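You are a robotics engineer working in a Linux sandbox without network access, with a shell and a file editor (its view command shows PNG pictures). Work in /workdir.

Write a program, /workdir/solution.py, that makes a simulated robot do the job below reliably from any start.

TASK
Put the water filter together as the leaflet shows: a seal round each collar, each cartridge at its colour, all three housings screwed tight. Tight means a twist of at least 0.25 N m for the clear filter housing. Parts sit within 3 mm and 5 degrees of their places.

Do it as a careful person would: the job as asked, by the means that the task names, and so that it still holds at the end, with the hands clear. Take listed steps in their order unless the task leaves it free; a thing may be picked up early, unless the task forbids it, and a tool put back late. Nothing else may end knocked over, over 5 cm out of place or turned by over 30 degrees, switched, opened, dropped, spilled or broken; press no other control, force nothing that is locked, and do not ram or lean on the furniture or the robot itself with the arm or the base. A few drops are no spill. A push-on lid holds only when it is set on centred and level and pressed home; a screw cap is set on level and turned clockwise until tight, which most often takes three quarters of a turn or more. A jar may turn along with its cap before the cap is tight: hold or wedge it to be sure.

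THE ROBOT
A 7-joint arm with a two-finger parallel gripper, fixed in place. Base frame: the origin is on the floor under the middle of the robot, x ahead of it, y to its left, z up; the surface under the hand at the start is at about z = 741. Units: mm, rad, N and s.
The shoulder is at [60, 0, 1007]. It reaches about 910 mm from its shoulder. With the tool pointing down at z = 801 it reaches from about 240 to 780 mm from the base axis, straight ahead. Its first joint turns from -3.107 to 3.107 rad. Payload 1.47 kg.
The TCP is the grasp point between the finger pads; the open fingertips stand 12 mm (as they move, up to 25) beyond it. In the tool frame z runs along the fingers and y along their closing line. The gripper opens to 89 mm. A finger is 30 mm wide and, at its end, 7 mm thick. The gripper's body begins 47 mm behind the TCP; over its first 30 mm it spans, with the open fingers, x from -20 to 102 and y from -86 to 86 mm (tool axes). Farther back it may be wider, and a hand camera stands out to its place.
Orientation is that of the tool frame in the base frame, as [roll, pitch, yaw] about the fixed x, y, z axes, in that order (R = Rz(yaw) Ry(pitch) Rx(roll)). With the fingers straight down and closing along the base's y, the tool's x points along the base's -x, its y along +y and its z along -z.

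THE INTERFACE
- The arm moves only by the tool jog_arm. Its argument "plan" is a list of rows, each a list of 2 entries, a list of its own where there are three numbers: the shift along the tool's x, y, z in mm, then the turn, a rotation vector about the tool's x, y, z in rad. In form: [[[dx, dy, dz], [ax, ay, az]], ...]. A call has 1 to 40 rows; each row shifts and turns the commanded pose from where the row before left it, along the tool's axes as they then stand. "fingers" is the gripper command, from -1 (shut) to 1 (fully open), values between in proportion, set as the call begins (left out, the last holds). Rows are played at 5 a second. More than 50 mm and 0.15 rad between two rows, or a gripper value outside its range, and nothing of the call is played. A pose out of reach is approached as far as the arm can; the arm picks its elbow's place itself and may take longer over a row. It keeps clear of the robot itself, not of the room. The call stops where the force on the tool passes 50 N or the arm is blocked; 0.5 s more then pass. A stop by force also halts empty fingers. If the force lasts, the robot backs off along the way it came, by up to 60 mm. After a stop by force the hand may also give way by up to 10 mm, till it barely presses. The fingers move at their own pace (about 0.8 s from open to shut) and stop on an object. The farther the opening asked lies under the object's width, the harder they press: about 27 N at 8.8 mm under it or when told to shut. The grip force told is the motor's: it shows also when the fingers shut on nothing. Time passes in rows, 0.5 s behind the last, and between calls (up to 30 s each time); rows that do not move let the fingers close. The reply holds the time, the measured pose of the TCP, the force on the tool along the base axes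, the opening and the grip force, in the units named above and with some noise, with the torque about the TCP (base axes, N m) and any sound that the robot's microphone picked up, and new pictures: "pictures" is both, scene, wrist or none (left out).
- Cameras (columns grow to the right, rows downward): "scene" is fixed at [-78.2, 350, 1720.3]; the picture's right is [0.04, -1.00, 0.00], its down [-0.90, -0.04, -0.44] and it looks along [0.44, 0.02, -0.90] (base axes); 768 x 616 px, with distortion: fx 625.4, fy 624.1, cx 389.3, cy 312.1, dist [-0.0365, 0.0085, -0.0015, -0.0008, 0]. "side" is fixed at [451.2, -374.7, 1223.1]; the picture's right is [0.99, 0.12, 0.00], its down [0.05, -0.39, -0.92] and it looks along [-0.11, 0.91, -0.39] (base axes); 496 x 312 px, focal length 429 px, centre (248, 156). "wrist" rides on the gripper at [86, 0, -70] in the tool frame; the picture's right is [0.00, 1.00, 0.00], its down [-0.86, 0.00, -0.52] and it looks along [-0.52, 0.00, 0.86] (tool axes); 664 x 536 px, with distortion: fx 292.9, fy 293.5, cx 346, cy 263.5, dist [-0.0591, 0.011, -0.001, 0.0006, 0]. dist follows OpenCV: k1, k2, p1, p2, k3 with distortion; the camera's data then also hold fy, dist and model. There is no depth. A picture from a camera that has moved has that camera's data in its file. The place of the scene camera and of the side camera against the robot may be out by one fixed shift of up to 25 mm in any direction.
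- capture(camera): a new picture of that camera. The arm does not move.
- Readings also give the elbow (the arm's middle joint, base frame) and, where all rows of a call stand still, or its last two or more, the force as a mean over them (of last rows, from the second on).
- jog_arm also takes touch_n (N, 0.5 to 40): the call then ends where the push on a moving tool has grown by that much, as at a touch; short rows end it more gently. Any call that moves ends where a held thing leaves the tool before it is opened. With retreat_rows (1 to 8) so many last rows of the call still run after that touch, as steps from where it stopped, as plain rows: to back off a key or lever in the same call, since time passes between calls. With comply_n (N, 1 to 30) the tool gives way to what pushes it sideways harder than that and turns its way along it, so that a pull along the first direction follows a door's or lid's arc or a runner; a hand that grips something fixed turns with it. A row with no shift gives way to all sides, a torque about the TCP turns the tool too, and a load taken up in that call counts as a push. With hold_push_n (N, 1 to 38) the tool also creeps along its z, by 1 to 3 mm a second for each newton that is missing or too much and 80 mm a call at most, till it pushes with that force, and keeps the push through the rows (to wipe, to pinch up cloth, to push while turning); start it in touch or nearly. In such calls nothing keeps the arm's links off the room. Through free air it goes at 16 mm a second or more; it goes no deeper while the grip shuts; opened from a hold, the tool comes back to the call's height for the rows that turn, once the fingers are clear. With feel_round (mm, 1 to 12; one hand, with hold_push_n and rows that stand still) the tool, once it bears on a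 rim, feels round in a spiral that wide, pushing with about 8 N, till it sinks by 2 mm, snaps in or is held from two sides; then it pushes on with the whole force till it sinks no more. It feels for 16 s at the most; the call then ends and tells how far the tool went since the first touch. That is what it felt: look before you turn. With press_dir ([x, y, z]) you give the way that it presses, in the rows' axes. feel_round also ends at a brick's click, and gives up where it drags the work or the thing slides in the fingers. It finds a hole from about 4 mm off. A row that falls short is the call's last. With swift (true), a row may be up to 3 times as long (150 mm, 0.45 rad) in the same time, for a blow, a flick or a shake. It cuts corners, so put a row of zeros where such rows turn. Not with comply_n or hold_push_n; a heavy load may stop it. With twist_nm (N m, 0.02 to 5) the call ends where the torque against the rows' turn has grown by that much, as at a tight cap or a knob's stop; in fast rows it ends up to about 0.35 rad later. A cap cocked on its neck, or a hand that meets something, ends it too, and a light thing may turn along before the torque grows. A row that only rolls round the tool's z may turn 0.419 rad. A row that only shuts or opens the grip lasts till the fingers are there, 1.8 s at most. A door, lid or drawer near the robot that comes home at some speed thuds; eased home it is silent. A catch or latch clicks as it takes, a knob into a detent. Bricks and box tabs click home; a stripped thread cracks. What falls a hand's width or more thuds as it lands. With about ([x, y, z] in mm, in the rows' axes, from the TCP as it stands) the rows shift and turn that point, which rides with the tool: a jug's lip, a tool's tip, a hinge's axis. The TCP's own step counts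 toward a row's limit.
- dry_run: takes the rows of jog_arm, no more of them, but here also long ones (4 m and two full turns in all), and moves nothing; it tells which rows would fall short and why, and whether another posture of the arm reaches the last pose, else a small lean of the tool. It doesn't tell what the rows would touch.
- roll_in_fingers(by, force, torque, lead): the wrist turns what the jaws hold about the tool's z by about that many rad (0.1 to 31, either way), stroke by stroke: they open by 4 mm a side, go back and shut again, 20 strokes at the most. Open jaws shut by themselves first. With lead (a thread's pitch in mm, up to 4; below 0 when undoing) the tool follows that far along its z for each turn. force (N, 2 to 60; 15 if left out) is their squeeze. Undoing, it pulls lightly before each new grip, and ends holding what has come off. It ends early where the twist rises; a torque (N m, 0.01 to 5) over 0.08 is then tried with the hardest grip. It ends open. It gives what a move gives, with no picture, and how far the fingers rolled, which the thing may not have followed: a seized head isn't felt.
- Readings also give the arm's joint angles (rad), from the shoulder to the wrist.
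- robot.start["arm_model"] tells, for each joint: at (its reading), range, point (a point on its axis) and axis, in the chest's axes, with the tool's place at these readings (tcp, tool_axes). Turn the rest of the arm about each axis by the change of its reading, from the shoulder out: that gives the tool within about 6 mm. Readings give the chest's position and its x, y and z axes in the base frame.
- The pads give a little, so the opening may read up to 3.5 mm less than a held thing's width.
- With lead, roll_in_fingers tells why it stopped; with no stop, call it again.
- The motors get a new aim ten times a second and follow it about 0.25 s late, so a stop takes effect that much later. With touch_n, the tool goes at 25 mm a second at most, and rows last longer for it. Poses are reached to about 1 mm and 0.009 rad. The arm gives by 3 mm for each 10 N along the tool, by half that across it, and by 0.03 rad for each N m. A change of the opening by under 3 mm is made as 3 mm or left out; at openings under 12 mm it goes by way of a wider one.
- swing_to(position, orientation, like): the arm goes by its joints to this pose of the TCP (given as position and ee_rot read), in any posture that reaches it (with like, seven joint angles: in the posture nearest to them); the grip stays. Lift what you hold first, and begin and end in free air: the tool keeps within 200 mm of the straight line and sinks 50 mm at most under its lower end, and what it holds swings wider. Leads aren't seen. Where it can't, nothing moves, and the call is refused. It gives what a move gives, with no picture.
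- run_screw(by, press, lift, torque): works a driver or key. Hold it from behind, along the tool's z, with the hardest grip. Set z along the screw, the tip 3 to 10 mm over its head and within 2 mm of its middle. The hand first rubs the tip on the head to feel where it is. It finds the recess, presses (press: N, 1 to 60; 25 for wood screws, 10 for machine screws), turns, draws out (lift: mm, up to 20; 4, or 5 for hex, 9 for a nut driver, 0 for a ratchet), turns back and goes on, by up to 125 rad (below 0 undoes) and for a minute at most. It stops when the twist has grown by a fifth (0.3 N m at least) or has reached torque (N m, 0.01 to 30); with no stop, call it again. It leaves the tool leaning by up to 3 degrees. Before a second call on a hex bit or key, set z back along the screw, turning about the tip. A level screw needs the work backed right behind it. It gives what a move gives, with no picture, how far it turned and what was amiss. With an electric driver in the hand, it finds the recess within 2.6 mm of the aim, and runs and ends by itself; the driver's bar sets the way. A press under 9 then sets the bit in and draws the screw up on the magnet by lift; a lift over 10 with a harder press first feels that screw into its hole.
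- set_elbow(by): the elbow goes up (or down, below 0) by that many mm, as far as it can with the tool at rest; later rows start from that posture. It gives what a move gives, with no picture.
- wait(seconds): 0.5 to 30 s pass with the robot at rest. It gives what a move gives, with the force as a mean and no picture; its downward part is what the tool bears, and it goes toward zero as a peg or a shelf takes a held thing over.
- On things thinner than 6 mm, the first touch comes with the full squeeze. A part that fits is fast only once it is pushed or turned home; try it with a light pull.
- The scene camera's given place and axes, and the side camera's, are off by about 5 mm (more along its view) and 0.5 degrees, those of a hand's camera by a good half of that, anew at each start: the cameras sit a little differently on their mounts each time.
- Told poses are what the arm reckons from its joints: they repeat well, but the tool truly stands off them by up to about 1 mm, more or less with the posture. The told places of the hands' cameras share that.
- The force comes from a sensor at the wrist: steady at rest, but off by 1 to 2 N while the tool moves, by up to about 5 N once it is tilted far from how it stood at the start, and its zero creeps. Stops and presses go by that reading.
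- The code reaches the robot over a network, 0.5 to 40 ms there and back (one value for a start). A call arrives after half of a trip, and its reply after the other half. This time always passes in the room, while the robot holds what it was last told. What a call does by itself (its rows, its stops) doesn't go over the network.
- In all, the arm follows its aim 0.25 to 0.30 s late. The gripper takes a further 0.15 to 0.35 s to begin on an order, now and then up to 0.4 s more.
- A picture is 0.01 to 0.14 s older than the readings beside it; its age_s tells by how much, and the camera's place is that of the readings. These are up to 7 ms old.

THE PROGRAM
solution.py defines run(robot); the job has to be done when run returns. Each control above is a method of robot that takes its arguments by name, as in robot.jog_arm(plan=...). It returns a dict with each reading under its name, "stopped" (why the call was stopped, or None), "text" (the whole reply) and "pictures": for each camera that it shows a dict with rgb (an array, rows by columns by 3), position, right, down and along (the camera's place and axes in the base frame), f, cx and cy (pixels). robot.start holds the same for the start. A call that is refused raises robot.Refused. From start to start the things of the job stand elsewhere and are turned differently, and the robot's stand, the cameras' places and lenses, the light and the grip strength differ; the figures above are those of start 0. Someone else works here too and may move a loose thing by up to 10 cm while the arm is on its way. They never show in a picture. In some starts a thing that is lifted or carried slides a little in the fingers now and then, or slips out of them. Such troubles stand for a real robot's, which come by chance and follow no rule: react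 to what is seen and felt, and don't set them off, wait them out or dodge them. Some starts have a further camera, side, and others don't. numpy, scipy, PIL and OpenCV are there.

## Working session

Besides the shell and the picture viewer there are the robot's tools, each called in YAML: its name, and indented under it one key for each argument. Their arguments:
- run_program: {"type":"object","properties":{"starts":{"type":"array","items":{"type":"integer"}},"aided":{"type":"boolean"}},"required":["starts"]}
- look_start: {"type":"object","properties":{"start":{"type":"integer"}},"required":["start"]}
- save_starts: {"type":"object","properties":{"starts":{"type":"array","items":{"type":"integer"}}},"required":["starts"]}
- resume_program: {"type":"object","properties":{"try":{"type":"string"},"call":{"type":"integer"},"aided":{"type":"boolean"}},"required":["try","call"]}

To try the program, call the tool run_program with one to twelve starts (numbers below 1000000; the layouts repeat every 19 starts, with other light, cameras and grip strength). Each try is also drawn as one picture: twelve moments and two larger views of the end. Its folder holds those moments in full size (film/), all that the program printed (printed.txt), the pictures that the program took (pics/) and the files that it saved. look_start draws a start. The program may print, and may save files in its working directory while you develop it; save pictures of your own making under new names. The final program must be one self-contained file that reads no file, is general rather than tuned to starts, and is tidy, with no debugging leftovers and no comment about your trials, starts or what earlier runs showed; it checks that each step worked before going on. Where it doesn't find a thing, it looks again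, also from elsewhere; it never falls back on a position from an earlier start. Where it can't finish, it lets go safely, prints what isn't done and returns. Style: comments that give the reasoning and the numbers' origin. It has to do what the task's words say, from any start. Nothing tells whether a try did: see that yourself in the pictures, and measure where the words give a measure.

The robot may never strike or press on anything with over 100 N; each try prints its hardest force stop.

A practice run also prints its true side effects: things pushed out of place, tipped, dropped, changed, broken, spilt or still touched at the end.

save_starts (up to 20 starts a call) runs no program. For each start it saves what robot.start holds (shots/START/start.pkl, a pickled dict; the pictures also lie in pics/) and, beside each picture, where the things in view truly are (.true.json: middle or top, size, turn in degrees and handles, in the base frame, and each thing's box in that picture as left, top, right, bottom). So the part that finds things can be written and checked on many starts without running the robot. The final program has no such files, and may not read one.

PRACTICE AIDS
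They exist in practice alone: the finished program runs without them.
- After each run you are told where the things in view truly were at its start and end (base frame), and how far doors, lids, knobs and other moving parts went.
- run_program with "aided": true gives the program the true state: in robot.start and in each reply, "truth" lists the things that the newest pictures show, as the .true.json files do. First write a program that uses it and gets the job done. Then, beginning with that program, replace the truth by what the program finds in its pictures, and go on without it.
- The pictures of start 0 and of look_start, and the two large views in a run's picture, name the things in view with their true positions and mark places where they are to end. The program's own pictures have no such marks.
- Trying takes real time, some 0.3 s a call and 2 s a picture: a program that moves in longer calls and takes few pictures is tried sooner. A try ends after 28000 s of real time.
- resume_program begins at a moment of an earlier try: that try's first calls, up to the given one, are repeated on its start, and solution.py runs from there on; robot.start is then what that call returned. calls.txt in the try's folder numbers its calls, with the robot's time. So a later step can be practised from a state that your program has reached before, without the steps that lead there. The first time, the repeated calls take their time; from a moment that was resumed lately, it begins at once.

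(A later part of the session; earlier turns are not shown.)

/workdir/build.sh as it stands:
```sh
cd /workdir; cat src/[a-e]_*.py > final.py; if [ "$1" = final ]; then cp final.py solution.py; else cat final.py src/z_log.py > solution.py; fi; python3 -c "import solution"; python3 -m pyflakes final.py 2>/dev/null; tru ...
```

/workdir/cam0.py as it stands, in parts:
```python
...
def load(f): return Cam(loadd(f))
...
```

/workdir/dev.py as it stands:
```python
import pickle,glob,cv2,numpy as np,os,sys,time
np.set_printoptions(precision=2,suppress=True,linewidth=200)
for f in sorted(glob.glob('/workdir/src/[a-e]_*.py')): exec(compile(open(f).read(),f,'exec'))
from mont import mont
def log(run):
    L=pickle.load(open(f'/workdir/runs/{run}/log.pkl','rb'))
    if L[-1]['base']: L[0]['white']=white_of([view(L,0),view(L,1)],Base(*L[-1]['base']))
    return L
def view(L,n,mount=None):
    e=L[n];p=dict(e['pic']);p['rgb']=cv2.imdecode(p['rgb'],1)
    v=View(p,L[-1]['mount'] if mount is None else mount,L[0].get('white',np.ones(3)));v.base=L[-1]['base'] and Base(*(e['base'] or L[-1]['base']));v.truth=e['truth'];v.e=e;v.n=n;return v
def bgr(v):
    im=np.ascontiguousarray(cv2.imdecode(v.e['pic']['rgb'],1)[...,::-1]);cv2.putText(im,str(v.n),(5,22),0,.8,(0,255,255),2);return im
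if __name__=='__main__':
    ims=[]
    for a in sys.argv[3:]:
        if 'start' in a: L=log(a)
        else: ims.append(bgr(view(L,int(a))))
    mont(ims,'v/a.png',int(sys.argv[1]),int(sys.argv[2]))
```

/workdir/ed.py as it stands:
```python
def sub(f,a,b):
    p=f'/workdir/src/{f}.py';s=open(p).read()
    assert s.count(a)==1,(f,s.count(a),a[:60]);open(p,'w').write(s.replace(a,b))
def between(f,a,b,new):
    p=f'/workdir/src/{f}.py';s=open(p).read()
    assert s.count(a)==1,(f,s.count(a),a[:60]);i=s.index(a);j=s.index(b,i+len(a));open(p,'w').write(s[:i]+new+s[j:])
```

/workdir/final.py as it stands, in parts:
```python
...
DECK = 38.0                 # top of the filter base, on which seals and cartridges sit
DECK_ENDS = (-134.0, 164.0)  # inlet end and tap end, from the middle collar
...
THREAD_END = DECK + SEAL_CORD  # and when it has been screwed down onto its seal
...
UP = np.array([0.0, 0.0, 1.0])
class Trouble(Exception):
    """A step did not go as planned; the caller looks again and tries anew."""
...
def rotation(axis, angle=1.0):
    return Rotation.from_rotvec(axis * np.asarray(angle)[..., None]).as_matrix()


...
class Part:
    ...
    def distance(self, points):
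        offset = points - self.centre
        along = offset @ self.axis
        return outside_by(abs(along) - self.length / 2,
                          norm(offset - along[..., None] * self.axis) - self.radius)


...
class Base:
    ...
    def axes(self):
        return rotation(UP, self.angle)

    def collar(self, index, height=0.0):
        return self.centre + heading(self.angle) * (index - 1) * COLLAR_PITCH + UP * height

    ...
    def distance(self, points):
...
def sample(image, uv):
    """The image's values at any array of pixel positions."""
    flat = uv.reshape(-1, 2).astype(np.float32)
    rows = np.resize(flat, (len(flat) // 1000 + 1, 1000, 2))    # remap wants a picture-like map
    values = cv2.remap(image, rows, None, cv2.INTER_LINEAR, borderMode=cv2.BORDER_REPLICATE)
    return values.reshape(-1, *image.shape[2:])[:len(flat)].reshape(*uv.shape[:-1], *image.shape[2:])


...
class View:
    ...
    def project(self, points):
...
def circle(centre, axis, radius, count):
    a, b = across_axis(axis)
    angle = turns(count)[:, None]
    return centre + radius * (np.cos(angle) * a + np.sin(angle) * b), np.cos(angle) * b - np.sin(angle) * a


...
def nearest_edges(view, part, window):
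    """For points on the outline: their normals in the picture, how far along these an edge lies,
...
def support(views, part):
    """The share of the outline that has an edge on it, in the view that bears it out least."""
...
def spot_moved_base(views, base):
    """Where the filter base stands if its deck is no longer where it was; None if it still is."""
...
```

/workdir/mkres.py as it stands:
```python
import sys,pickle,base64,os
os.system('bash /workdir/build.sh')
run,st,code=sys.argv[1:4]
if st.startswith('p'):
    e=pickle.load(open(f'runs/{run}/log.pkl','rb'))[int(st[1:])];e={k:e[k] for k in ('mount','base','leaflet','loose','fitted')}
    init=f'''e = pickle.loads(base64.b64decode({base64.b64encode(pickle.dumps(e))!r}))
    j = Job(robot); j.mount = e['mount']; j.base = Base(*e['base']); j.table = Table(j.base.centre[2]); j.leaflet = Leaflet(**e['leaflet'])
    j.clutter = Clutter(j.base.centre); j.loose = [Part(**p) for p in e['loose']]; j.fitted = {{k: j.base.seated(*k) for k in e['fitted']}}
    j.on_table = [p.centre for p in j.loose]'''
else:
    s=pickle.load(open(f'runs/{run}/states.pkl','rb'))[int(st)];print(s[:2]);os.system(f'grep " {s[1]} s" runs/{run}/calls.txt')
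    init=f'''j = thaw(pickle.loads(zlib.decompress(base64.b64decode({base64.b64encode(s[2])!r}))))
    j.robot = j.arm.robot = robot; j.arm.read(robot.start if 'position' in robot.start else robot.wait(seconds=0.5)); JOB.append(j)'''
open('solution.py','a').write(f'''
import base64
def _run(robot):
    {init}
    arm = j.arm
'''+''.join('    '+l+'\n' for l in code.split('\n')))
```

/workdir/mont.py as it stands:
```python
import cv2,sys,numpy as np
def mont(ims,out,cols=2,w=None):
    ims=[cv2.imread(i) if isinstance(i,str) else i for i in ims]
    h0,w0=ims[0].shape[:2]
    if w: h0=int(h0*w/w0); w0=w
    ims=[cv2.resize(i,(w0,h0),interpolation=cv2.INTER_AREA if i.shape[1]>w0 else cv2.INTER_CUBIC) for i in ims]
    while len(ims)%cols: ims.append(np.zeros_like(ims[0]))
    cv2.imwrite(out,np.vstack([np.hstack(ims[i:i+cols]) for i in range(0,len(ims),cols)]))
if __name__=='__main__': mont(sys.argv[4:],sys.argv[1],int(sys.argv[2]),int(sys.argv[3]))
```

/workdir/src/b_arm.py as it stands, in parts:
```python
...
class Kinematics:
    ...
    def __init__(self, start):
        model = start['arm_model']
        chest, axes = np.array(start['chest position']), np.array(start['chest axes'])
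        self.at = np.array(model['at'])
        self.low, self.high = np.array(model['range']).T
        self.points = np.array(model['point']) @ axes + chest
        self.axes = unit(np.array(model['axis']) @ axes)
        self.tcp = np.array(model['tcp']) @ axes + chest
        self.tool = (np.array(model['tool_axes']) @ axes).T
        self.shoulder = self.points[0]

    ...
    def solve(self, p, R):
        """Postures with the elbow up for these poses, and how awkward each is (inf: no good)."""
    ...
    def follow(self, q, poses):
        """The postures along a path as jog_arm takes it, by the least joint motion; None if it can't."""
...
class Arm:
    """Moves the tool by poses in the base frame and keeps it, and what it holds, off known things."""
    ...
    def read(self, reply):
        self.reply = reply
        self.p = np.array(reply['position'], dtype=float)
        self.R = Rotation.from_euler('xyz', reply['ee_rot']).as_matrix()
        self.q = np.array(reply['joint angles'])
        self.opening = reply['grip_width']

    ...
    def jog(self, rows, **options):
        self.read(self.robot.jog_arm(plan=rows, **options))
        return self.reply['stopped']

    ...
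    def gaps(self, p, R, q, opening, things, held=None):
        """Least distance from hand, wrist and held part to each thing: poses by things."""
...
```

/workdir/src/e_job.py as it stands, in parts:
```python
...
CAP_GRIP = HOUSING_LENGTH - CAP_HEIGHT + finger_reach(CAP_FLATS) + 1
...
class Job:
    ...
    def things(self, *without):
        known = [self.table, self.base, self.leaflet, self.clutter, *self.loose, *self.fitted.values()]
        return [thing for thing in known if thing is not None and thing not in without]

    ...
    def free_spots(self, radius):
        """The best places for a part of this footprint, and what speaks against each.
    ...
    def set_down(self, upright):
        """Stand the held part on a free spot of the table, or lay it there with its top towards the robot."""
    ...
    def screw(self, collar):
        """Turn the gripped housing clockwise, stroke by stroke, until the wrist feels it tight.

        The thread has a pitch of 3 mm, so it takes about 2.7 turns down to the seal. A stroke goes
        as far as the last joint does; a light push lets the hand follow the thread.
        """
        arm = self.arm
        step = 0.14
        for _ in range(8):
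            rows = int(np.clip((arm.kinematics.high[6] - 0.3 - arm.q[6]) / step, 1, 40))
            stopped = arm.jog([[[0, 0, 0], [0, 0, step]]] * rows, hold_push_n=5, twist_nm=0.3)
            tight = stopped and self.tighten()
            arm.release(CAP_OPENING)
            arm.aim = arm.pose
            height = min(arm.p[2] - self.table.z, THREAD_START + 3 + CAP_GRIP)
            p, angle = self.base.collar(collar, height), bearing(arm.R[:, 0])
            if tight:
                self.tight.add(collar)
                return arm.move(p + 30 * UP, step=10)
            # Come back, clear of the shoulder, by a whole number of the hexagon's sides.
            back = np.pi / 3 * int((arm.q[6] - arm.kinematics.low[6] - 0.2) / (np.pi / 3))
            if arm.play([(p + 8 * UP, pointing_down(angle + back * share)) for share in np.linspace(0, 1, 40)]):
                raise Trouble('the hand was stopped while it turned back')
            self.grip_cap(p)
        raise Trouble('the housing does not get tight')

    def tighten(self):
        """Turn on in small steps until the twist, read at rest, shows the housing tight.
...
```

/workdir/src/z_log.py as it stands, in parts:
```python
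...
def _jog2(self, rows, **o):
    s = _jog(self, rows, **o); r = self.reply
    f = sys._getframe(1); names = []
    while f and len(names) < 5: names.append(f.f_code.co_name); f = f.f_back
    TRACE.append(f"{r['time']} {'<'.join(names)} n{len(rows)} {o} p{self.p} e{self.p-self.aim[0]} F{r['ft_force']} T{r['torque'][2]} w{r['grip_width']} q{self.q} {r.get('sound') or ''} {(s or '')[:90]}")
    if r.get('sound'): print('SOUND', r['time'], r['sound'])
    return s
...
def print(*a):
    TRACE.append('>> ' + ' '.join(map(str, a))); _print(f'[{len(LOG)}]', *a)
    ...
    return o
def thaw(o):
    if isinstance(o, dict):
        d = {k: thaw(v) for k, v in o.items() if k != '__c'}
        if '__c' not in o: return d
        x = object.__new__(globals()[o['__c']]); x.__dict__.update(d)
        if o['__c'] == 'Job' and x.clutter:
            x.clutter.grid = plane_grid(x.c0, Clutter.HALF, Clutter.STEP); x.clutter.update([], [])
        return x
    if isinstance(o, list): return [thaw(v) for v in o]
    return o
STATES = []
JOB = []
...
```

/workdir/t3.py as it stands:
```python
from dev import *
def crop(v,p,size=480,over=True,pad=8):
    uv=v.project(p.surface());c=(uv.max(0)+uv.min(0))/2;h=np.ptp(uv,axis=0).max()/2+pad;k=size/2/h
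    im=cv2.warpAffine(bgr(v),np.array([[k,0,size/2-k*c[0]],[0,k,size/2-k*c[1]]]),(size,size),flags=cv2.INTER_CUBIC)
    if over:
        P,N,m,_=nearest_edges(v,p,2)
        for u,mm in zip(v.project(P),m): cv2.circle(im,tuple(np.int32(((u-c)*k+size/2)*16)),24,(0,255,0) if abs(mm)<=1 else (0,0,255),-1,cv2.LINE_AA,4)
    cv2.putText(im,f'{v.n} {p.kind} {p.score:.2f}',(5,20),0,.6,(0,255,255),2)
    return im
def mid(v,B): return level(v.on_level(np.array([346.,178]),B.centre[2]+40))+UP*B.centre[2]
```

```bash
cd /workdir && grep -E "settle|^inspect|!!" runs/019_start6/trace.txt | cut -c1-200 | head -20
```

```text
146.7 play<travel<go_best<settle_seal<fit_seal n12 {} p[580.6 399.  837.7] e[-0.3  0.2 -0.2] F[-0.1, 0.1, 0.1] T0.0 w88.8 q[ 0.8  0.8 -0.3  1.3  0.2  1.1  0.7]  
148.2 play<move<trim<settle_seal<fit_seal n1 {} p[581.4 400.2 819.9] e[0.3 1.4 1. ] F[-0.1, 0.0, 0.4] T-0.01 w88.8 q[ 0.8  0.8 -0.3  1.3  0.2  1.1  0.7]  
149.8 play<move<trim<settle_seal<fit_seal n1 {} p[580.4 397.9 818.9] e[-0.4  0.1  0.7] F[-0.2, -0.1, 0.3] T0.0 w88.8 q[ 0.8  0.8 -0.3  1.3  0.2  1.   0.7]  
150.5 play<move<trim<settle_seal<fit_seal n1 {} p[580.8 398.9 818.9] e[-0.4  0.4  0.7] F[-0.2, 0.0, 0.4] T0.0 w88.8 q[ 0.8  0.8 -0.3  1.3  0.2  1.1  0.7]  
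152.1 set_opening<settle_seal<fit_seal<complete<_complete n2 {'fingers': 0.146067415730337} p[580.8 398.9 818.9] e[-0.4  0.4  0.7] F[-0.2, 0.0, 0.4] T0.0 w50.8 q[ 0.8  0.8 -0.3  1.3  0.2  1.1  0.7]  
156.3 play<feel<settle_seal<fit_seal<complete n18 {'touch_n': 6} p[581.6 399.1 799.1] e[0.4 0.6 6.9] F[-0.5, -0.5, 2.0] T0.01 w50.8 q[ 0.8  0.8 -0.3  1.3  0.2  1.   0.7]  stopped in row 18: the force 
157.8 play<move<settle_seal<fit_seal<complete n5 {} p[580.8 398.  843.4] e[-0.1 -0.8  0.5] F[-0.1, -0.1, 0.1] T-0.01 w50.8 q[ 0.8  0.8 -0.3  1.3  0.2  1.1  0.7]  
inspect 1 seal (array([ 0.2, -0.6,  3.6]), 1, np.float64(1.0))
```

```bash
cd /workdir && cat > e1.py <<'EOF'
from ed import *
sub('e_job','''            tight = stopped and self.tighten()
''','''            if stopped and arm.p[2] - self.table.z > THREAD_END + CAP_GRIP + 4.5:
                # Stiff while still so far over the seal, it is cocked: undo the stroke.
                rows = int(np.clip((arm.q[6] - arm.kinematics.low[6] - 0.3) / step, 1, 40))
                arm.jog([[[0, 0, 0], [0, 0, -step]]] * rows, hold_push_n=2, twist_nm=0.8)
                raise Trouble('the housing jams on the thread')
            tight = stopped and self.tighten()
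''')
EOF
python3 e1.py; bash build.sh
```

```text
(no output)
```

run_program:
  starts: [0,3,6,13]
  aided: true

```text
start 0: the program ran to its end; ended at 866 s after 412 calls; force stops 0; side effects: none; picture: runs/020_start0/film.png
truly, at the start (base frame, mm): water filter base middle [307.0, 471.0, 804.0], turned 132.0 degrees; red seal ring middle [216.0, 355.0, 755.0], turned -49.0 degrees; white filter cartridge middle [521.0, 290.0, 796.0], turned 131.0 degrees; red seal ring middle [272.0, 291.0, 755.0], turned -49.0 degrees; black filter cartridge middle [426.0, 170.0, 796.0], turned 50.0 degrees; red seal ring middle [329.0, 227.0, 755.0], turned -49.0 degrees; orange filter cartridge middle [612.0, 319.0, 796.0], turned 16.0 degrees; clear filter housing middle [52.0, 481.0, 770.0], turned -75.0 degrees; clear filter housing middle [93.0, 644.0, 770.0], turned -5.0 degrees; clear filter housing middle [156.0, 718.0, 811.0], turned -64.0 degrees; seal rest middle [272.0, 291.0, 747.0], turned -49.0 degrees; water filter leaflet middle [466.0, 598.0, 874.0], turned -48.0 degrees
truly, at the end (base frame, mm): water filter base middle [307.0, 471.0, 804.0], turned 132.0 degrees; red seal ring middle [266.0, 519.0, 781.0], turned -81.0 degrees; white filter cartridge middle [378.0, 391.0, 834.0], turned 90.0 degrees; red seal ring middle [323.0, 455.0, 781.0], turned 20.0 degrees; black filter cartridge middle [322.0, 455.0, 834.0], turned 140.0 degrees; red seal ring middle [379.0, 392.0, 781.0], turned -43.0 degrees; orange filter cartridge middle [266.0, 518.0, 834.0], turned -134.0 degrees; clear filter housing middle [322.0, 455.0, 853.0], turned 81.0 degrees; clear filter housing middle [266.0, 518.0, 853.0], turned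 84.0 degrees; clear filter housing middle [379.0, 391.0, 853.0], turned -18.0 degrees; seal rest middle [272.0, 291.0, 747.0], turned -49.0 degrees
[56] Collar 1, housing: no free spot for the housing is within reach.
[58] inspect: none 0 housing
[82] The filter is put together and tight.
[82] twists [0.49, 0.53, 0.53]

start 3: the program ran to its end; ended at 525 s after 298 calls; force stops 0; side effects: none; picture: runs/020_start3/film.png
truly, at the start (base frame, mm): water filter base middle [582.0, 339.0, 802.0], turned -42.0 degrees; red seal ring middle [398.0, 312.0, 753.0], turned -41.0 degrees; white filter cartridge middle [728.0, 98.0, 794.0], turned -151.0 degrees; red seal ring middle [462.0, 256.0, 753.0], turned -41.0 degrees; black filter cartridge middle [647.0, 85.0, 794.0], turned -148.0 degrees; red seal ring middle [526.0, 200.0, 753.0], turned -41.0 degrees; orange filter cartridge middle [820.0, 161.0, 794.0], turned -93.0 degrees; clear filter housing middle [331.0, 431.0, 768.0], turned 42.0 degrees; clear filter housing middle [342.0, 564.0, 768.0], turned 150.0 degrees; clear filter housing middle [453.0, 663.0, 768.0], turned -18.0 degrees; seal rest middle [462.0, 256.0, 745.0], turned -41.0 degrees
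truly, at the end (base frame, mm): water filter base middle [582.0, 339.0, 802.0], turned -42.0 degrees; red seal ring middle [502.0, 411.0, 779.0], turned -91.0 degrees; white filter cartridge middle [607.0, 133.0, 794.0], turned -91.0 degrees; red seal ring middle [565.0, 354.0, 779.0], turned -116.0 degrees; black filter cartridge middle [647.0, 85.0, 794.0], turned -148.0 degrees; red seal ring middle [628.0, 297.0, 779.0], turned -123.0 degrees; orange filter cartridge middle [820.0, 161.0, 794.0], turned -93.0 degrees; clear filter housing middle [331.0, 431.0, 768.0], turned 42.0 degrees; clear filter housing middle [342.0, 564.0, 768.0], turned 150.0 degrees; clear filter housing middle [453.0, 663.0, 768.0], turned -18.0 degrees; seal rest middle [462.0, 256.0, 745.0], turned -41.0 degrees
[32] Collar 3, seal: the seal left the fingers.
[34] inspect: none 2 seal
[44] The filter base has been moved.
[44] Collar 1, white cartridge: the collar is not where it was.
[46] inspect: none 0 white
[49] Collar 1, white cartridge: the collar is out of reach.
[51] inspect: none 0 white
[54] Collar 1, white cartridge: the collar is out of reach.
[56] inspect: none 0 white
[59] Collar 1, white cartridge: the collar is out of reach.
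[61] inspect: none 0 white
[64] Collar 1, white cartridge: the collar is out of reach.
[66] inspect: none 0 white
[69] Collar 1, white cartridge: the collar is out of reach.
[71] inspect: none 0 white
[74] Collar 1, white cartridge: the collar is out of reach.
[76] inspect: none 0 white
[76] Not done: white cartridge on collar 1, black cartridge on collar 2, orange cartridge on collar 3, housing on collar 1, housing on collar 2, housing on collar 3.
[76] twists []

start 6: the program ran to its end; ended at 1192 s after 612 calls; force stops 0; side effects: none; picture: runs/020_start6/film.png
truly, at the start (base frame, mm): water filter base middle [563.0, 410.0, 797.0], turned 147.0 degrees; red seal ring middle [354.0, 352.0, 748.0], turned -34.0 degrees; white filter cartridge middle [557.0, 151.0, 789.0], turned -42.0 degrees; red seal ring middle [424.0, 304.0, 748.0], turned -34.0 degrees; black filter cartridge middle [648.0, 51.0, 789.0], turned -15.0 degrees; red seal ring middle [494.0, 256.0, 748.0], turned -34.0 degrees; orange filter cartridge middle [747.0, 216.0, 789.0], turned 96.0 degrees; clear filter housing middle [252.0, 409.0, 763.0], turned -122.0 degrees; clear filter housing middle [291.0, 548.0, 763.0], turned -20.0 degrees; clear filter housing middle [387.0, 681.0, 763.0], turned 30.0 degrees; seal rest middle [424.0, 304.0, 740.0], turned -34.0 degrees; clear sweets lid middle [132.0, 698.0, 775.0], turned -41.0 degrees
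truly, at the end (base frame, mm): water filter base middle [563.0, 410.0, 797.0], turned 147.0 degrees; red seal ring middle [653.0, 351.0, 774.0], turned 111.0 degrees; white filter cartridge middle [647.0, 176.0, 789.0], turned -112.0 degrees; red seal ring middle [581.0, 399.0, 774.0], turned 50.0 degrees; black filter cartridge middle [582.0, 398.0, 827.0], turned -165.0 degrees; red seal ring middle [510.0, 445.0, 774.0], turned 146.0 degrees; orange filter cartridge middle [512.0, 445.0, 827.0], turned 55.0 degrees; clear filter housing middle [511.0, 445.0, 846.0], turned -28.0 degrees; clear filter housing middle [653.0, 351.0, 846.0], turned 8.0 degrees; clear filter housing middle [582.0, 398.0, 846.0], turned -153.0 degrees; seal rest middle [424.0, 304.0, 740.0], turned -34.0 degrees
[37] The filter base has been moved.
[37] Collar 1, white cartridge: the collar is not where it was.
[39] The filter base has been moved.
[56] Collar 1, housing: there is no room to set the housing down.
[58] inspect: none 0 housing
[61] Collar 1, housing: no free spot for the housing is within reach.
[63] inspect: none 0 housing
[66] Collar 1, housing: no free spot for the housing is within reach.
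[68] inspect: none 0 housing
[83] Collar 2, housing: no free spot for the housing is within reach.
[85] inspect: none 1 housing
[88] Collar 2, housing: no free spot for the housing is within reach.
[90] inspect: none 1 housing
[93] Collar 2, housing: no free spot for the housing is within reach.
[95] inspect: none 1 housing
[101] Collar 2, housing: the collar is out of reach.
[103] inspect: none 1 housing
[107] hand housing seen [0.  0.  0.1] tilt 3 true (array([ 1.7, -1.6,  1.4]), 3)
[131] The filter is put together and tight.
[131] twists [0.47, 0.5, 0.73]

start 13: the program ran to its end; ended at 736 s after 397 calls; force stops 0; side effects: none; picture: runs/020_start13/film.png
truly, at the start (base frame, mm): water filter base middle [575.0, 322.0, 812.0], turned -44.0 degrees; red seal ring middle [378.0, 334.0, 763.0], turned -51.0 degrees; white filter cartridge middle [583.0, 107.0, 804.0], turned 119.0 degrees; red seal ring middle [431.0, 268.0, 763.0], turned -51.0 degrees; black filter cartridge middle [684.0, 91.0, 804.0], turned 151.0 degrees; red seal ring middle [484.0, 201.0, 763.0], turned -51.0 degrees; orange filter cartridge middle [681.0, 355.0, 804.0], turned -140.0 degrees; clear filter housing middle [228.0, 395.0, 778.0], turned 167.0 degrees; clear filter housing middle [323.0, 500.0, 778.0], turned -37.0 degrees; clear filter housing middle [512.0, 690.0, 778.0], turned 19.0 degrees; seal rest middle [431.0, 268.0, 755.0], turned -51.0 degrees
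truly, at the end (base frame, mm): water filter base middle [575.0, 322.0, 812.0], turned -44.0 degrees; red seal ring middle [558.0, 338.0, 789.0], turned -51.0 degrees; white filter cartridge middle [497.0, 398.0, 842.0], turned 60.0 degrees; red seal ring middle [498.0, 397.0, 789.0], turned -58.0 degrees; black filter cartridge middle [559.0, 338.0, 842.0], turned -169.0 degrees; red seal ring middle [619.0, 279.0, 789.0], turned 175.0 degrees; orange filter cartridge middle [621.0, 279.0, 842.0], turned 132.0 degrees; clear filter housing middle [498.0, 397.0, 861.0], turned 155.0 degrees; clear filter housing middle [559.0, 338.0, 861.0], turned -99.0 degrees; clear filter housing middle [512.0, 690.0, 778.0], turned 19.0 degrees; seal rest middle [431.0, 268.0, 755.0], turned -51.0 degrees
[71] Collar 3, housing: the housing is out of reach.
[73] inspect: none 2 housing
[75] Collar 3, housing: the housing is out of reach.
[77] inspect: none 2 housing
[79] Collar 3, housing: the housing is out of reach.
[81] inspect: none 2 housing
[83] Collar 3, housing: the housing is out of reach.
[85] inspect: none 2 housing
[87] Collar 3, housing: the housing is out of reach.
[89] inspect: none 2 housing
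[91] Collar 3, housing: the housing is out of reach.
[93] inspect: none 2 housing
[95] Collar 3, housing: the housing is out of reach.
[97] inspect: none 2 housing
[97] Not done: housing on collar 3.
[97] twists [0.49, 0.44]
```

```bash
cd /workdir; grep -E "^inspect" runs/020_start6/trace.txt | cut -c1-120 | grep -v None; cat > t6.py <<'EOF'
from t3 import *
ims=[]
for run,n in [('020_start3',43),('020_start6',36)]:
    L=log(run);v=view(L,n);v.last_row=v.middle[1]+.66*v.focal[1];B=Base(*L[n]['base']);m=spot_moved_base([v],B)
    im=bgr(v)
    for b,c in [(B,(0,255,0)),(m,(255,0,255))]:
        if b is None: continue
        d=Part('deck',b.collar(1,DECK),UP,b.angle);P,N,mm,_=nearest_edges(v,d,2);print(b,support([v],d))
        for u,k in zip(v.project(P),mm): cv2.circle(im,tuple(np.int32(u)),3,c,-1 if abs(k)<=1 else 1)
    ims.append(im)
ims+=[bgr(view(L,39)),bgr(view(L,40))]
mont(ims,'v/a.png',2,600)
EOF
python3 t6.py
```

```text
inspect 0 seal (array([ 0.1, -0.2,  2.4]), 2, np.float64(1.0))
inspect 1 seal (array([-0.6,  0.2,  1.2]), 2, np.float64(1.0))
inspect 2 seal (array([-0.5, -0.1,  3.4]), 3, np.float64(1.0))
inspect 0 white (array([-0.9, -0. ,  2.2]), 0, np.float64(0.55))
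inspect 1 black (array([-0.5,  0.2, -4. ]), 0, np.float64(0.92))
inspect 2 orange (array([-0.3,  0.6, -2.5]), 0, np.float64(0.93))
inspect 0 housing (array([-1.1,  0.3, -3.1]), 0, np.float64(0.42))
inspect 1 housing (array([-0.5,  0.2, -2.6]), 0, np.float64(0.69))
inspect 2 housing (array([-0.3,  0.6, -0.3]), 0, np.float64(0.69))
Base(centre=array([564.54, 354.33, 737.94]), angle=np.float64(-0.7252924115225058)) 0.265625
Base(centre=array([580.99, 398.8 , 733.44]), angle=np.float64(2.561667516611523)) 0.28125
Base(centre=array([581.81, 395.26, 733.44]), angle=np.float64(2.559016450513724)) 0.515625
```

View /workdir/v/a.png

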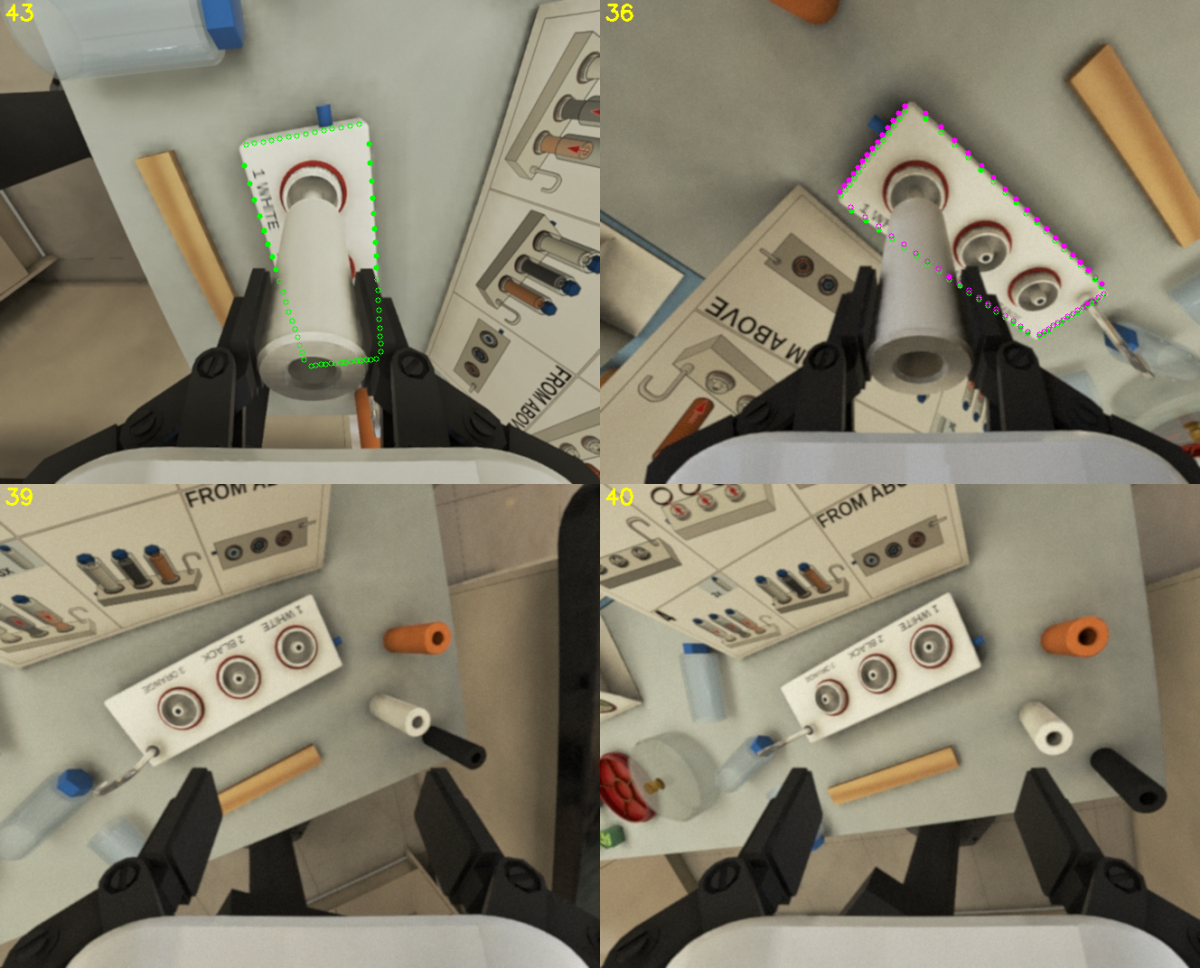

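```bash
cd /workdir && grep -hE "^inspect . (white|housing)" runs/0{17,20}_*/trace.txt | cut -c1-120 | grep -v None; python3 mkres.py 017_start6 p24 "B=j.base;ax=B.axes;s=1 if ax[:,1]@arm.outward(B.centre)<0 else -1
p=B.centre+ax@[-115,s*75,45];R=pointing_down(bearing(ax[:,1]*s)+np.pi/2)
arm.set_opening(0);print(arm.travel((p+60*UP,R),j.things()));arm.feel(p)
arm.feel(p-s*ax[:,1]*35,force=36,step=1);print(arm.reply['ft_force'],arm.p-p,arm.reply['stopped']);arm.move(p)"
```

```text
inspect 0 white (array([0.4, 0.8, 0.1]), 0, np.float64(0.76))
inspect 0 white (array([-0.1,  0.7, -0.2]), 0, np.float64(0.82))
inspect 0 housing (array([-0.3, -0.3, -2.5]), 0, np.float64(0.71))
inspect 1 housing (array([ 0.1, -0.3, -1.9]), 0, np.float64(0.74))
inspect 2 housing (array([-0.4, -0.5, -2.5]), 0, np.float64(0.78))
inspect 0 white (array([-0.3,  0.8, -0.2]), 0, np.float64(0.69))
inspect 0 housing (array([ 0. , -0.1, -3. ]), 0, np.float64(0.62))
inspect 1 housing (array([ 0.1, -0.3, -2.4]), 0, np.float64(0.63))
inspect 0 white (array([-0.9, -0. ,  2.2]), 0, np.float64(0.55))
inspect 0 housing (array([-1.1,  0.3, -3.1]), 0, np.float64(0.42))
inspect 1 housing (array([-0.5,  0.2, -2.6]), 0, np.float64(0.69))
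inspect 2 housing (array([-0.3,  0.6, -0.3]), 0, np.float64(0.69))
```

resume_program:
  try: "017_start6"
  call: 77
  aided: true

```text
start 6: the program ran to its end; ended at 151 s after 5 calls; force stops 0; side effects: none; picture: runs/021_start6/film.png
truly, at the start (base frame, mm): water filter base middle [563.0, 410.0, 797.0], turned 147.0 degrees; red seal ring middle [354.0, 352.0, 748.0], turned -34.0 degrees; white filter cartridge middle [557.0, 151.0, 789.0], turned -42.0 degrees; red seal ring middle [424.0, 304.0, 748.0], turned -34.0 degrees; black filter cartridge middle [648.0, 51.0, 789.0], turned -15.0 degrees; red seal ring middle [494.0, 256.0, 748.0], turned -34.0 degrees; orange filter cartridge middle [747.0, 216.0, 789.0], turned 96.0 degrees; clear filter housing middle [252.0, 409.0, 763.0], turned -122.0 degrees; clear filter housing middle [291.0, 548.0, 763.0], turned -20.0 degrees; clear filter housing middle [387.0, 681.0, 763.0], turned 30.0 degrees; seal rest middle [424.0, 304.0, 740.0], turned -34.0 degrees; clear sweets lid middle [132.0, 698.0, 775.0], turned -41.0 degrees
truly, at the end (base frame, mm): water filter base middle [569.0, 420.0, 797.0], turned 152.0 degrees; red seal ring middle [663.0, 369.0, 774.0], turned 121.0 degrees; white filter cartridge middle [557.0, 151.0, 789.0], turned -42.0 degrees; red seal ring middle [588.0, 409.0, 774.0], turned 136.0 degrees; black filter cartridge middle [648.0, 51.0, 789.0], turned -15.0 degrees; red seal ring middle [494.0, 256.0, 748.0], turned -34.0 degrees; orange filter cartridge middle [747.0, 216.0, 789.0], turned 96.0 degrees; clear filter housing middle [252.0, 409.0, 763.0], turned -122.0 degrees; clear filter housing middle [291.0, 548.0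, 763.0], turned -20.0 degrees; clear filter housing middle [387.0, 681.0, 763.0], turned 30.0 degrees; seal rest middle [424.0, 304.0, 740.0], turned -34.0 degrees; water filter leaflet middle [675.0, 580.0, 867.0], turned -41.0 degrees
[0] True
[0] [-4.6, -6.7, 4.2] [19.9 25.3  0.1] None
[0] twists []
```

```bash
cd /workdir && cat > t6.py <<'EOF'
from t3 import *
ims=[]
for run,ns in [('020_start3',[4,7]),('020_start6',[4,8]),('020_start0',[4,7]),('020_start13',[4,7])]:
    L=log(run);B=Base(*L[12]['base'])
    for n in ns:
        v=view(L,n);x,y=np.meshgrid(np.arange(-160,190,.5),np.arange(-70,70,.5));P=B.centre+np.dstack([x,y,x*0+DECK])@B.axes.T
        im=np.ascontiguousarray(sample(bgr(v),v.project(P)))
        for X in np.arange(*DECK_ENDS,10):
            for Y in (-51.5,51.5): cv2.circle(im,(int((X+160)*2),int((Y+70)*2)),1,(0,0,255),-1)
        for X in DECK_ENDS:
            for Y in np.arange(-50,51,10): cv2.circle(im,(int((X+160)*2),int((Y+70)*2)),1,(0,0,255),-1)
        cv2.putText(im,str(np.round((v.p-B.centre)@B.axes)),(5,20),0,.5,(0,255,255),1);ims.append(im)
mont(ims,'v/a.png',2)
EOF
python3 t6.py
```

```text
(no output)
```

View /workdir/v/a.png

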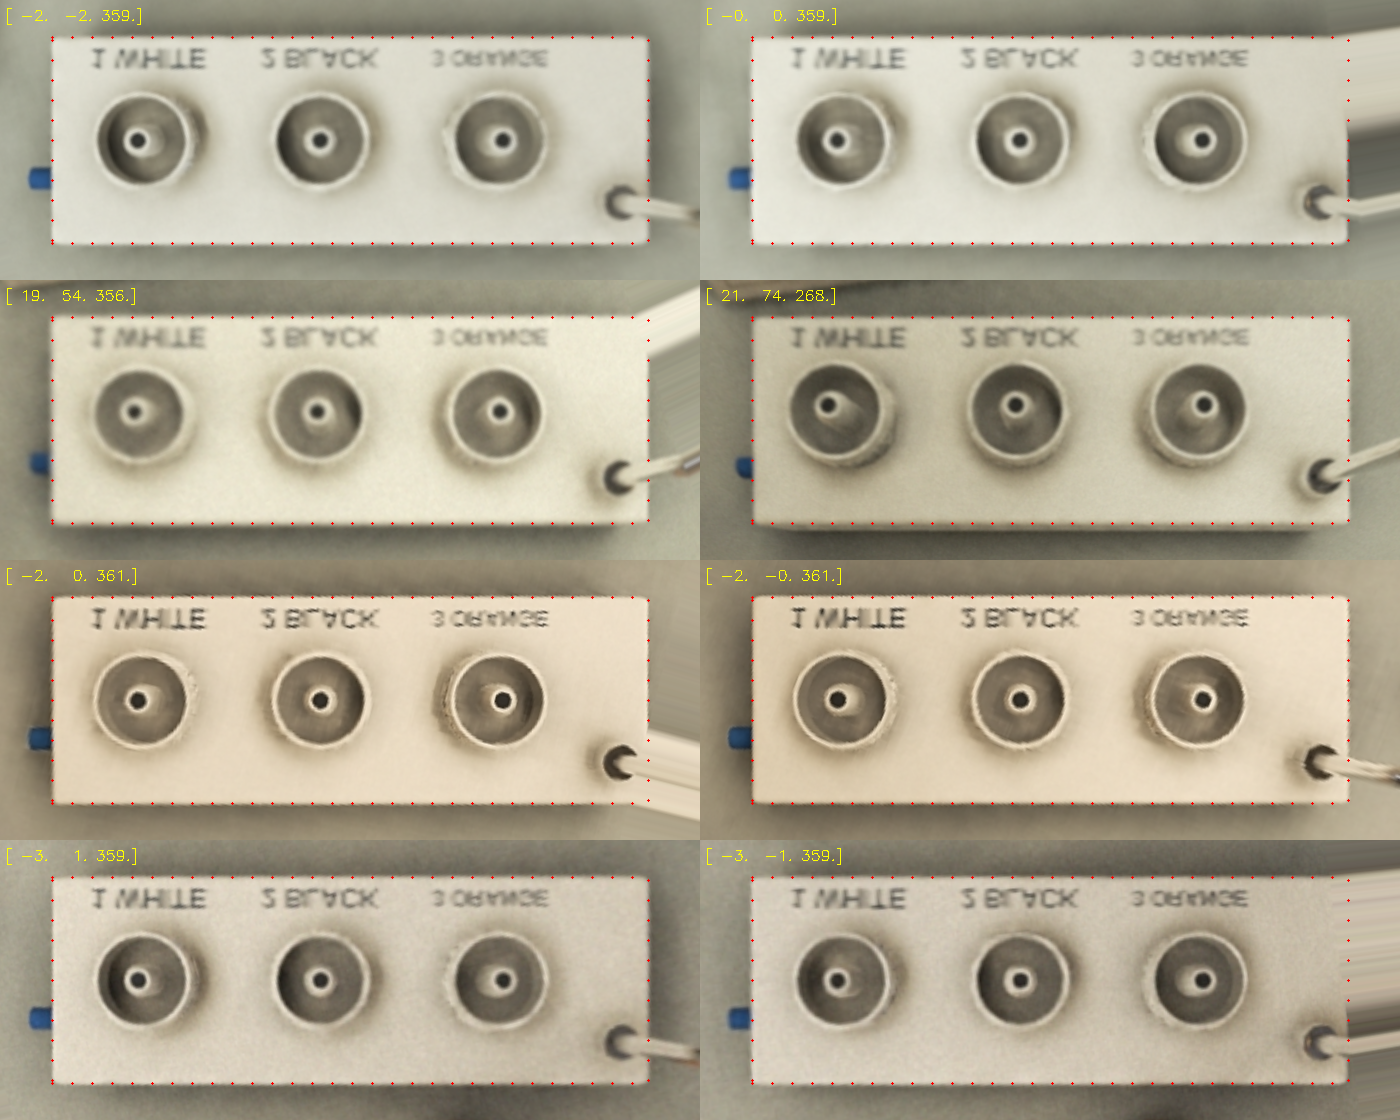

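```bash
cd /workdir && cat >> dev.py <<'EOF'
import zlib
_s=open('/workdir/src/z_log.py').read();exec(_s[_s.index('def thaw'):_s.index('STATES = []')])
class Moved(Exception): pass
class Fake:
    class Refused(Exception): pass
    def __init__(s,arm): s.arm=arm;s.t=0;s.cmd=arm.aim;s.width=None
    def jog_arm(s,plan,fingers=None,**o):
        a=s.arm;p,R=s.cmd;poses=[]
        for d,r in plan: p=p+R@d;R=R@rotation(np.array(r,float));poses.append((p,R))
        q=a.kinematics.follow(a.q,poses)
        if q is None: raise Trouble('FAKE: cannot follow')
        s.cmd=(p,R);s.t+=len(plan)*.2+.5
        w=a.opening if fingers is None else (fingers+1)*44.5 if fingers>-1 else s.width
        return {'position':p,'ee_rot':Rotation.from_matrix(R).as_euler('xyz'),'joint angles':q[-1],'grip_width':w,'stopped':None,'time':s.t}
def states(run): return pickle.load(open(f'/workdir/runs/{run}/states.pkl','rb'))
def job(run,n):
    j=thaw(pickle.loads(zlib.decompress(states(run)[n][2])));j.robot=j.arm.robot=Fake(j.arm);return j
def draw_map(j,extra=()):
    c=j.clutter;im=np.where(c.busy[...,None],np.uint8([60,60,60]),np.uint8([220,220,220]))
    for t in j.things(j.table,j.clutter): im[t.distance(c.grid+25*UP)<0]=(200,100,0)
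    im=cv2.resize(im,None,fx=2,fy=2,interpolation=0);px=lambda p:tuple(np.int32((p[:2]-c.grid[0,0,:2])/1.5))
    cv2.polylines(im,[cv2.convexHull(np.array([px(p) for p in j.on_table]))],True,(0,160,0))
    for r in (330,660): cv2.circle(im,px(j.arm.kinematics.shoulder),int(r/1.5),(0,0,255))
    for p in extra: cv2.circle(im,px(p),3,(255,0,255),-1)
    cv2.circle(im,px(j.arm.p),6,(0,200,255),2)
    return np.ascontiguousarray(im[150:850,150:850][::-1])
EOF
cat > t7.py <<'EOF'
from dev import *
ims=[]
for run in sys.argv[1:]:
    for n,s in enumerate(states(run)):
        if 'free spot' in str(s[0]) or 'no room' in str(s[0]):
            j=job(run,n);h=j.arm.held;sp,c=j.free_spots(h.radius);print(run,n,s[0],len(sp),len(j.free_spots(.4*h.length)[0]),h.centre,h.axis,j.arm.q);ims.append(draw_map(j,sp))
mont(ims[:6],'v/a.png',3,500)
EOF
python3 t7.py 020_start0 020_start6
```

```text
020_start0 7 ('no free spot for the housing is within reach',) 19 6 [-10.33   0.12  45.25] [ 0.21 -0.   -0.98] [ 1.52  0.85 -0.18  1.1   0.24  1.   -0.42]
020_start6 8 ('there is no room to set the housing down',) 13 0 [10.05  0.55  6.33] [-1.    0.    0.01] [ 1.19  0.2  -0.05  2.36  0.02  0.58  0.12]
020_start6 9 ('there is no room to set the housing down',) 13 0 [10.05  0.55  6.33] [-1.    0.    0.01] [ 1.19  0.16 -0.05  2.35  0.01  0.63  0.12]
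020_start6 10 ('no free spot for the housing is within reach',) 19 1 [-2.25  0.02  5.96] [-0.94  0.   -0.33] [ 0.78  0.69  0.36  1.65  0.11  0.88 -1.8 ]
020_start6 11 ('no free spot for the housing is within reach',) 22 2 [-1.55 -0.16  5.59] [-0.94  0.   -0.34] [ 0.72  0.66  0.41  1.78  0.05  0.59 -1.1 ]
020_start6 13 ('no free spot for the housing is within reach',) 26 10 [-17.49  -0.27   2.22] [-0.97 -0.   -0.23] [ 1.08  0.55  0.05  1.92  0.25  0.42 -0.66]
020_start6 14 ('no free spot for the housing is within reach',) 28 8 [-1.66 -0.46  5.8 ] [-0.97 -0.   -0.25] [ 1.07  0.55  0.08  1.93  0.25  0.38 -0.65]
020_start6 15 ('no free spot for the housing is within reach',) 22 6 [-2.28  0.59  6.08] [-0.97  0.   -0.24] [ 1.15  0.64 -0.02  1.79  0.09  0.41 -0.16]
```

View /workdir/v/a.png

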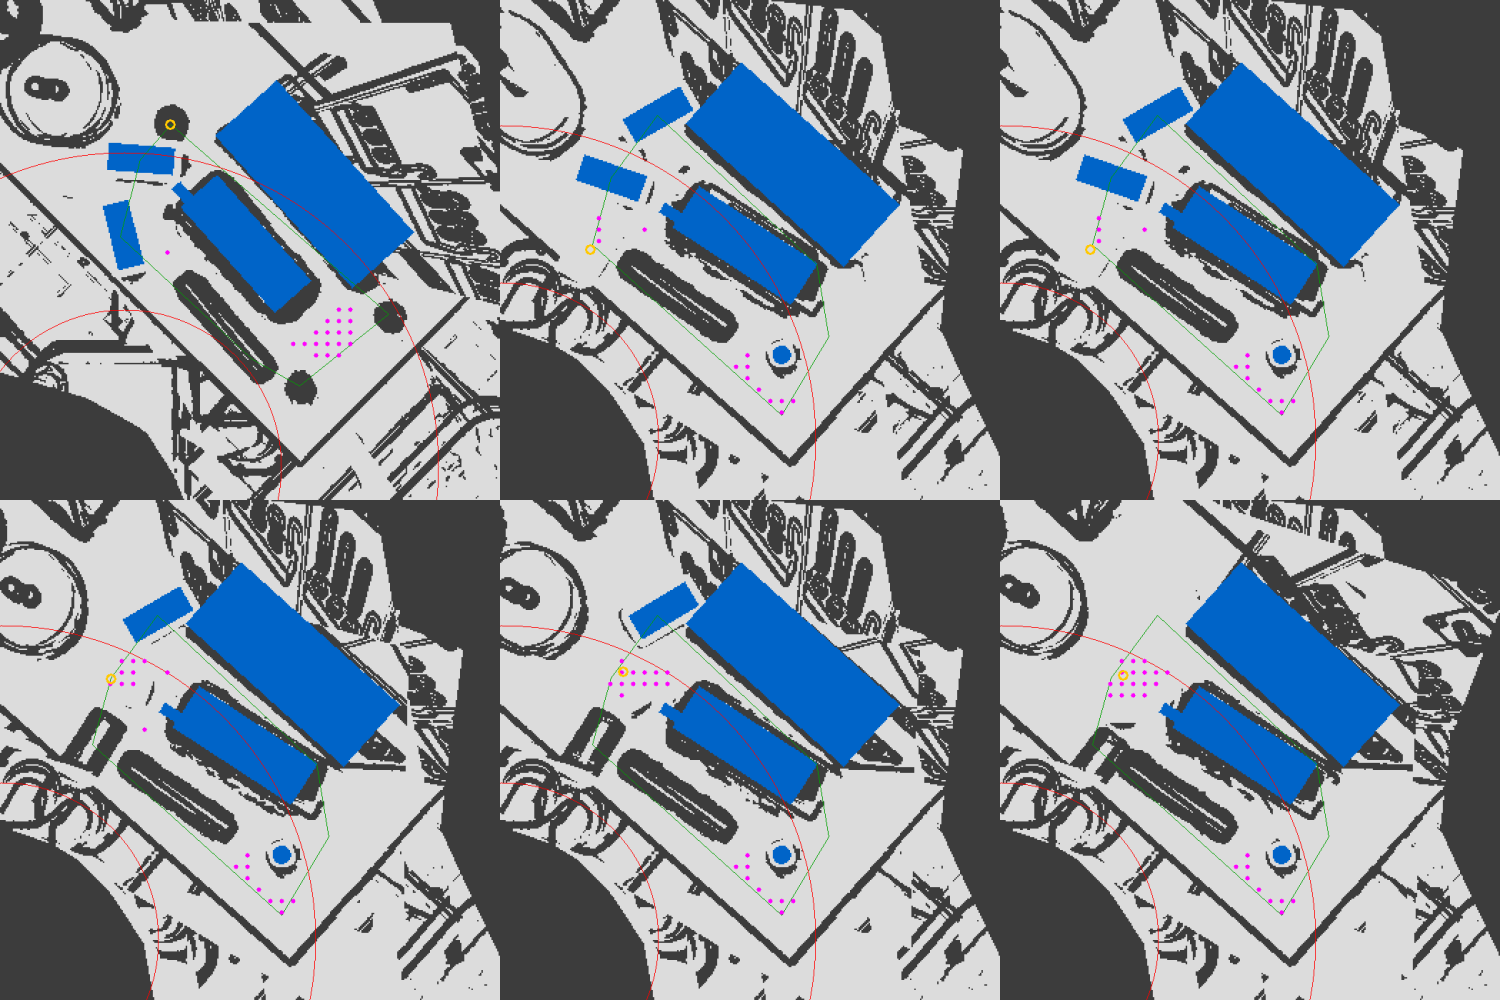

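```bash
cd /workdir && cat > t8.py <<'EOF'
from dev import *
import collections
def dbg():
    _rank=Arm.rank
    def rank(self,stations,cost,opening,things):
        r=_rank(self,stations,cost,opening,things)
        ik=[self.kinematics.solve(p,R) for p,R in stations];ok=np.all([np.isfinite(a) for _,a in ik],axis=0)
        hit=collections.Counter()
        for (p,R),(q,_) in zip(stations,ik):
            if ok.any():
                g=self.gaps(p[ok],R[ok],q[ok],opening,things)
                for t,c in zip(things,(g<.5).sum(0)):
                    if c: hit[getattr(t,'kind',type(t).__name__)]+=int(c)
        print('   rank',len(cost),'ik',[int(np.isfinite(a).sum()) for _,a in ik],'all',ok.sum(),'left',len(r),dict(hit),ik[0][0][r[0]] if r else '');return r
    Arm.rank=rank
    _travel=Arm.travel
    def travel(self,goal,things,then=()):
        r=_travel(self,goal,things,then)
        if not r: why['fail']+=1
        else: print('   ok after',why['fail'],self.q);why.clear()
        return r
    Arm.travel=travel
why=collections.Counter()
if __name__=='__main__':
  dbg()
  for run in sys.argv[1:]:
    for n,s in enumerate(states(run)):
        if 'free spot' in str(s[0]):
          for up in (True,False):
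            j=job(run,n);print(run,n,up,j.arm.held.axis);why.clear()
            try: j.set_down(up)
            except Trouble as t: print('  ',t,dict(why))
EOF
python3 t8.py 020_start0 020_start6
```

```text
020_start0 7 True [ 0.21 -0.   -0.98]
   rank 342 ik [304, 303, 304] all 303 left 303 {} [ 0.51  0.26  0.    1.93  0.23  1.04 -2.05]
   no free spot for the housing is within reach {'fail': 30}
020_start0 7 False [ 0.21 -0.   -0.98]
   rank 108 ik [61, 60, 55] all 55 left 0 {'Table': 165, 'Base': 56, 'Leaflet': 8, 'Clutter': 165, 'housing': 6, 'seal': 71, 'white': 43, 'black': 36, 'orange': 16} 
   no free spot for the housing is within reach {}
020_start6 10 True [-0.94  0.   -0.33]
   rank 342 ik [188, 187, 172] all 171 left 0 {'Base': 103, 'white': 55, 'black': 38, 'orange': 56, 'Table': 171, 'Clutter': 156} 
   no free spot for the housing is within reach {}
020_start6 10 False [-0.94  0.   -0.33]
   rank 18 ik [14, 14, 16] all 14 left 14 {} [ 1.08  0.58  0.    1.79  0.49  0.64 -1.39]
   ok after 0 [ 0.86  0.59  0.25  1.81  0.27  0.6  -1.25]
   the housing did not come to rest on the table {}
020_start6 11 True [-0.94  0.   -0.34]
   rank 396 ik [215, 213, 196] all 195 left 0 {'Base': 159, 'white': 57, 'black': 47, 'orange': 75, 'Table': 195, 'Clutter': 174} 
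   no free spot for the housing is within reach {}
020_start6 11 False [-0.94  0.   -0.34]
   rank 36 ik [28, 26, 31] all 26 left 26 {} [ 1.12  0.54  0.    1.89  0.45  0.48 -1.01]
   ok after 0 [ 0.81  0.57  0.32  1.9   0.11  0.43 -0.78]
   the housing did not come to rest on the table {}
020_start6 13 True [-0.97 -0.   -0.23]
   rank 468 ik [248, 245, 230] all 226 left 0 {'Table': 678, 'Base': 196, 'Clutter': 657, 'white': 71, 'black': 70, 'orange': 92, 'housing': 30, 'seal': 21} 
   no free spot for the housing is within reach {}
020_start6 13 False [-0.97 -0.   -0.23]
   rank 180 ik [160, 160, 160] all 160 left 141 {'Base': 27} [ 1.14  0.6   0.    1.77  0.17  0.57 -0.56]
   ok after 0 [ 1.15  0.6  -0.01  1.77  0.18  0.57 -0.56]
   the housing did not come to rest on the table {}
020_start6 14 True [-0.97 -0.   -0.25]
   rank 504 ik [271, 266, 252] all 247 left 0 {'Base': 216, 'Clutter': 573, 'white': 73, 'black': 76, 'orange': 103, 'housing': 31, 'Table': 247, 'seal': 7} 
   no free spot for the housing is within reach {}
020_start6 14 False [-0.97 -0.   -0.25]
   rank 144 ik [128, 128, 123] all 123 left 105 {'Base': 28} [ 1.13  0.63  0.    1.73  0.04  0.53 -0.12]
   ok after 0 [ 1.25  0.64 -0.13  1.73  0.18  0.54 -0.21]
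   the housing did not come to rest on the table {}
020_start6 15 True [-0.97  0.   -0.24]
   rank 396 ik [209, 208, 195] all 191 left 0 {'Base': 160, 'Clutter': 477, 'white': 71, 'black': 59, 'orange': 76, 'housing': 29, 'Table': 191, 'seal': 2} 
   no free spot for the housing is within reach {}
020_start6 15 False [-0.97  0.   -0.24]
   rank 108 ik [96, 96, 94] all 94 left 80 {'Base': 21} [ 1.13  0.64  0.    1.71  0.04  0.56 -0.11]
   ok after 0 [ 1.16  0.64 -0.04  1.71  0.07  0.56 -0.14]
   the housing did not come to rest on the table {}
```

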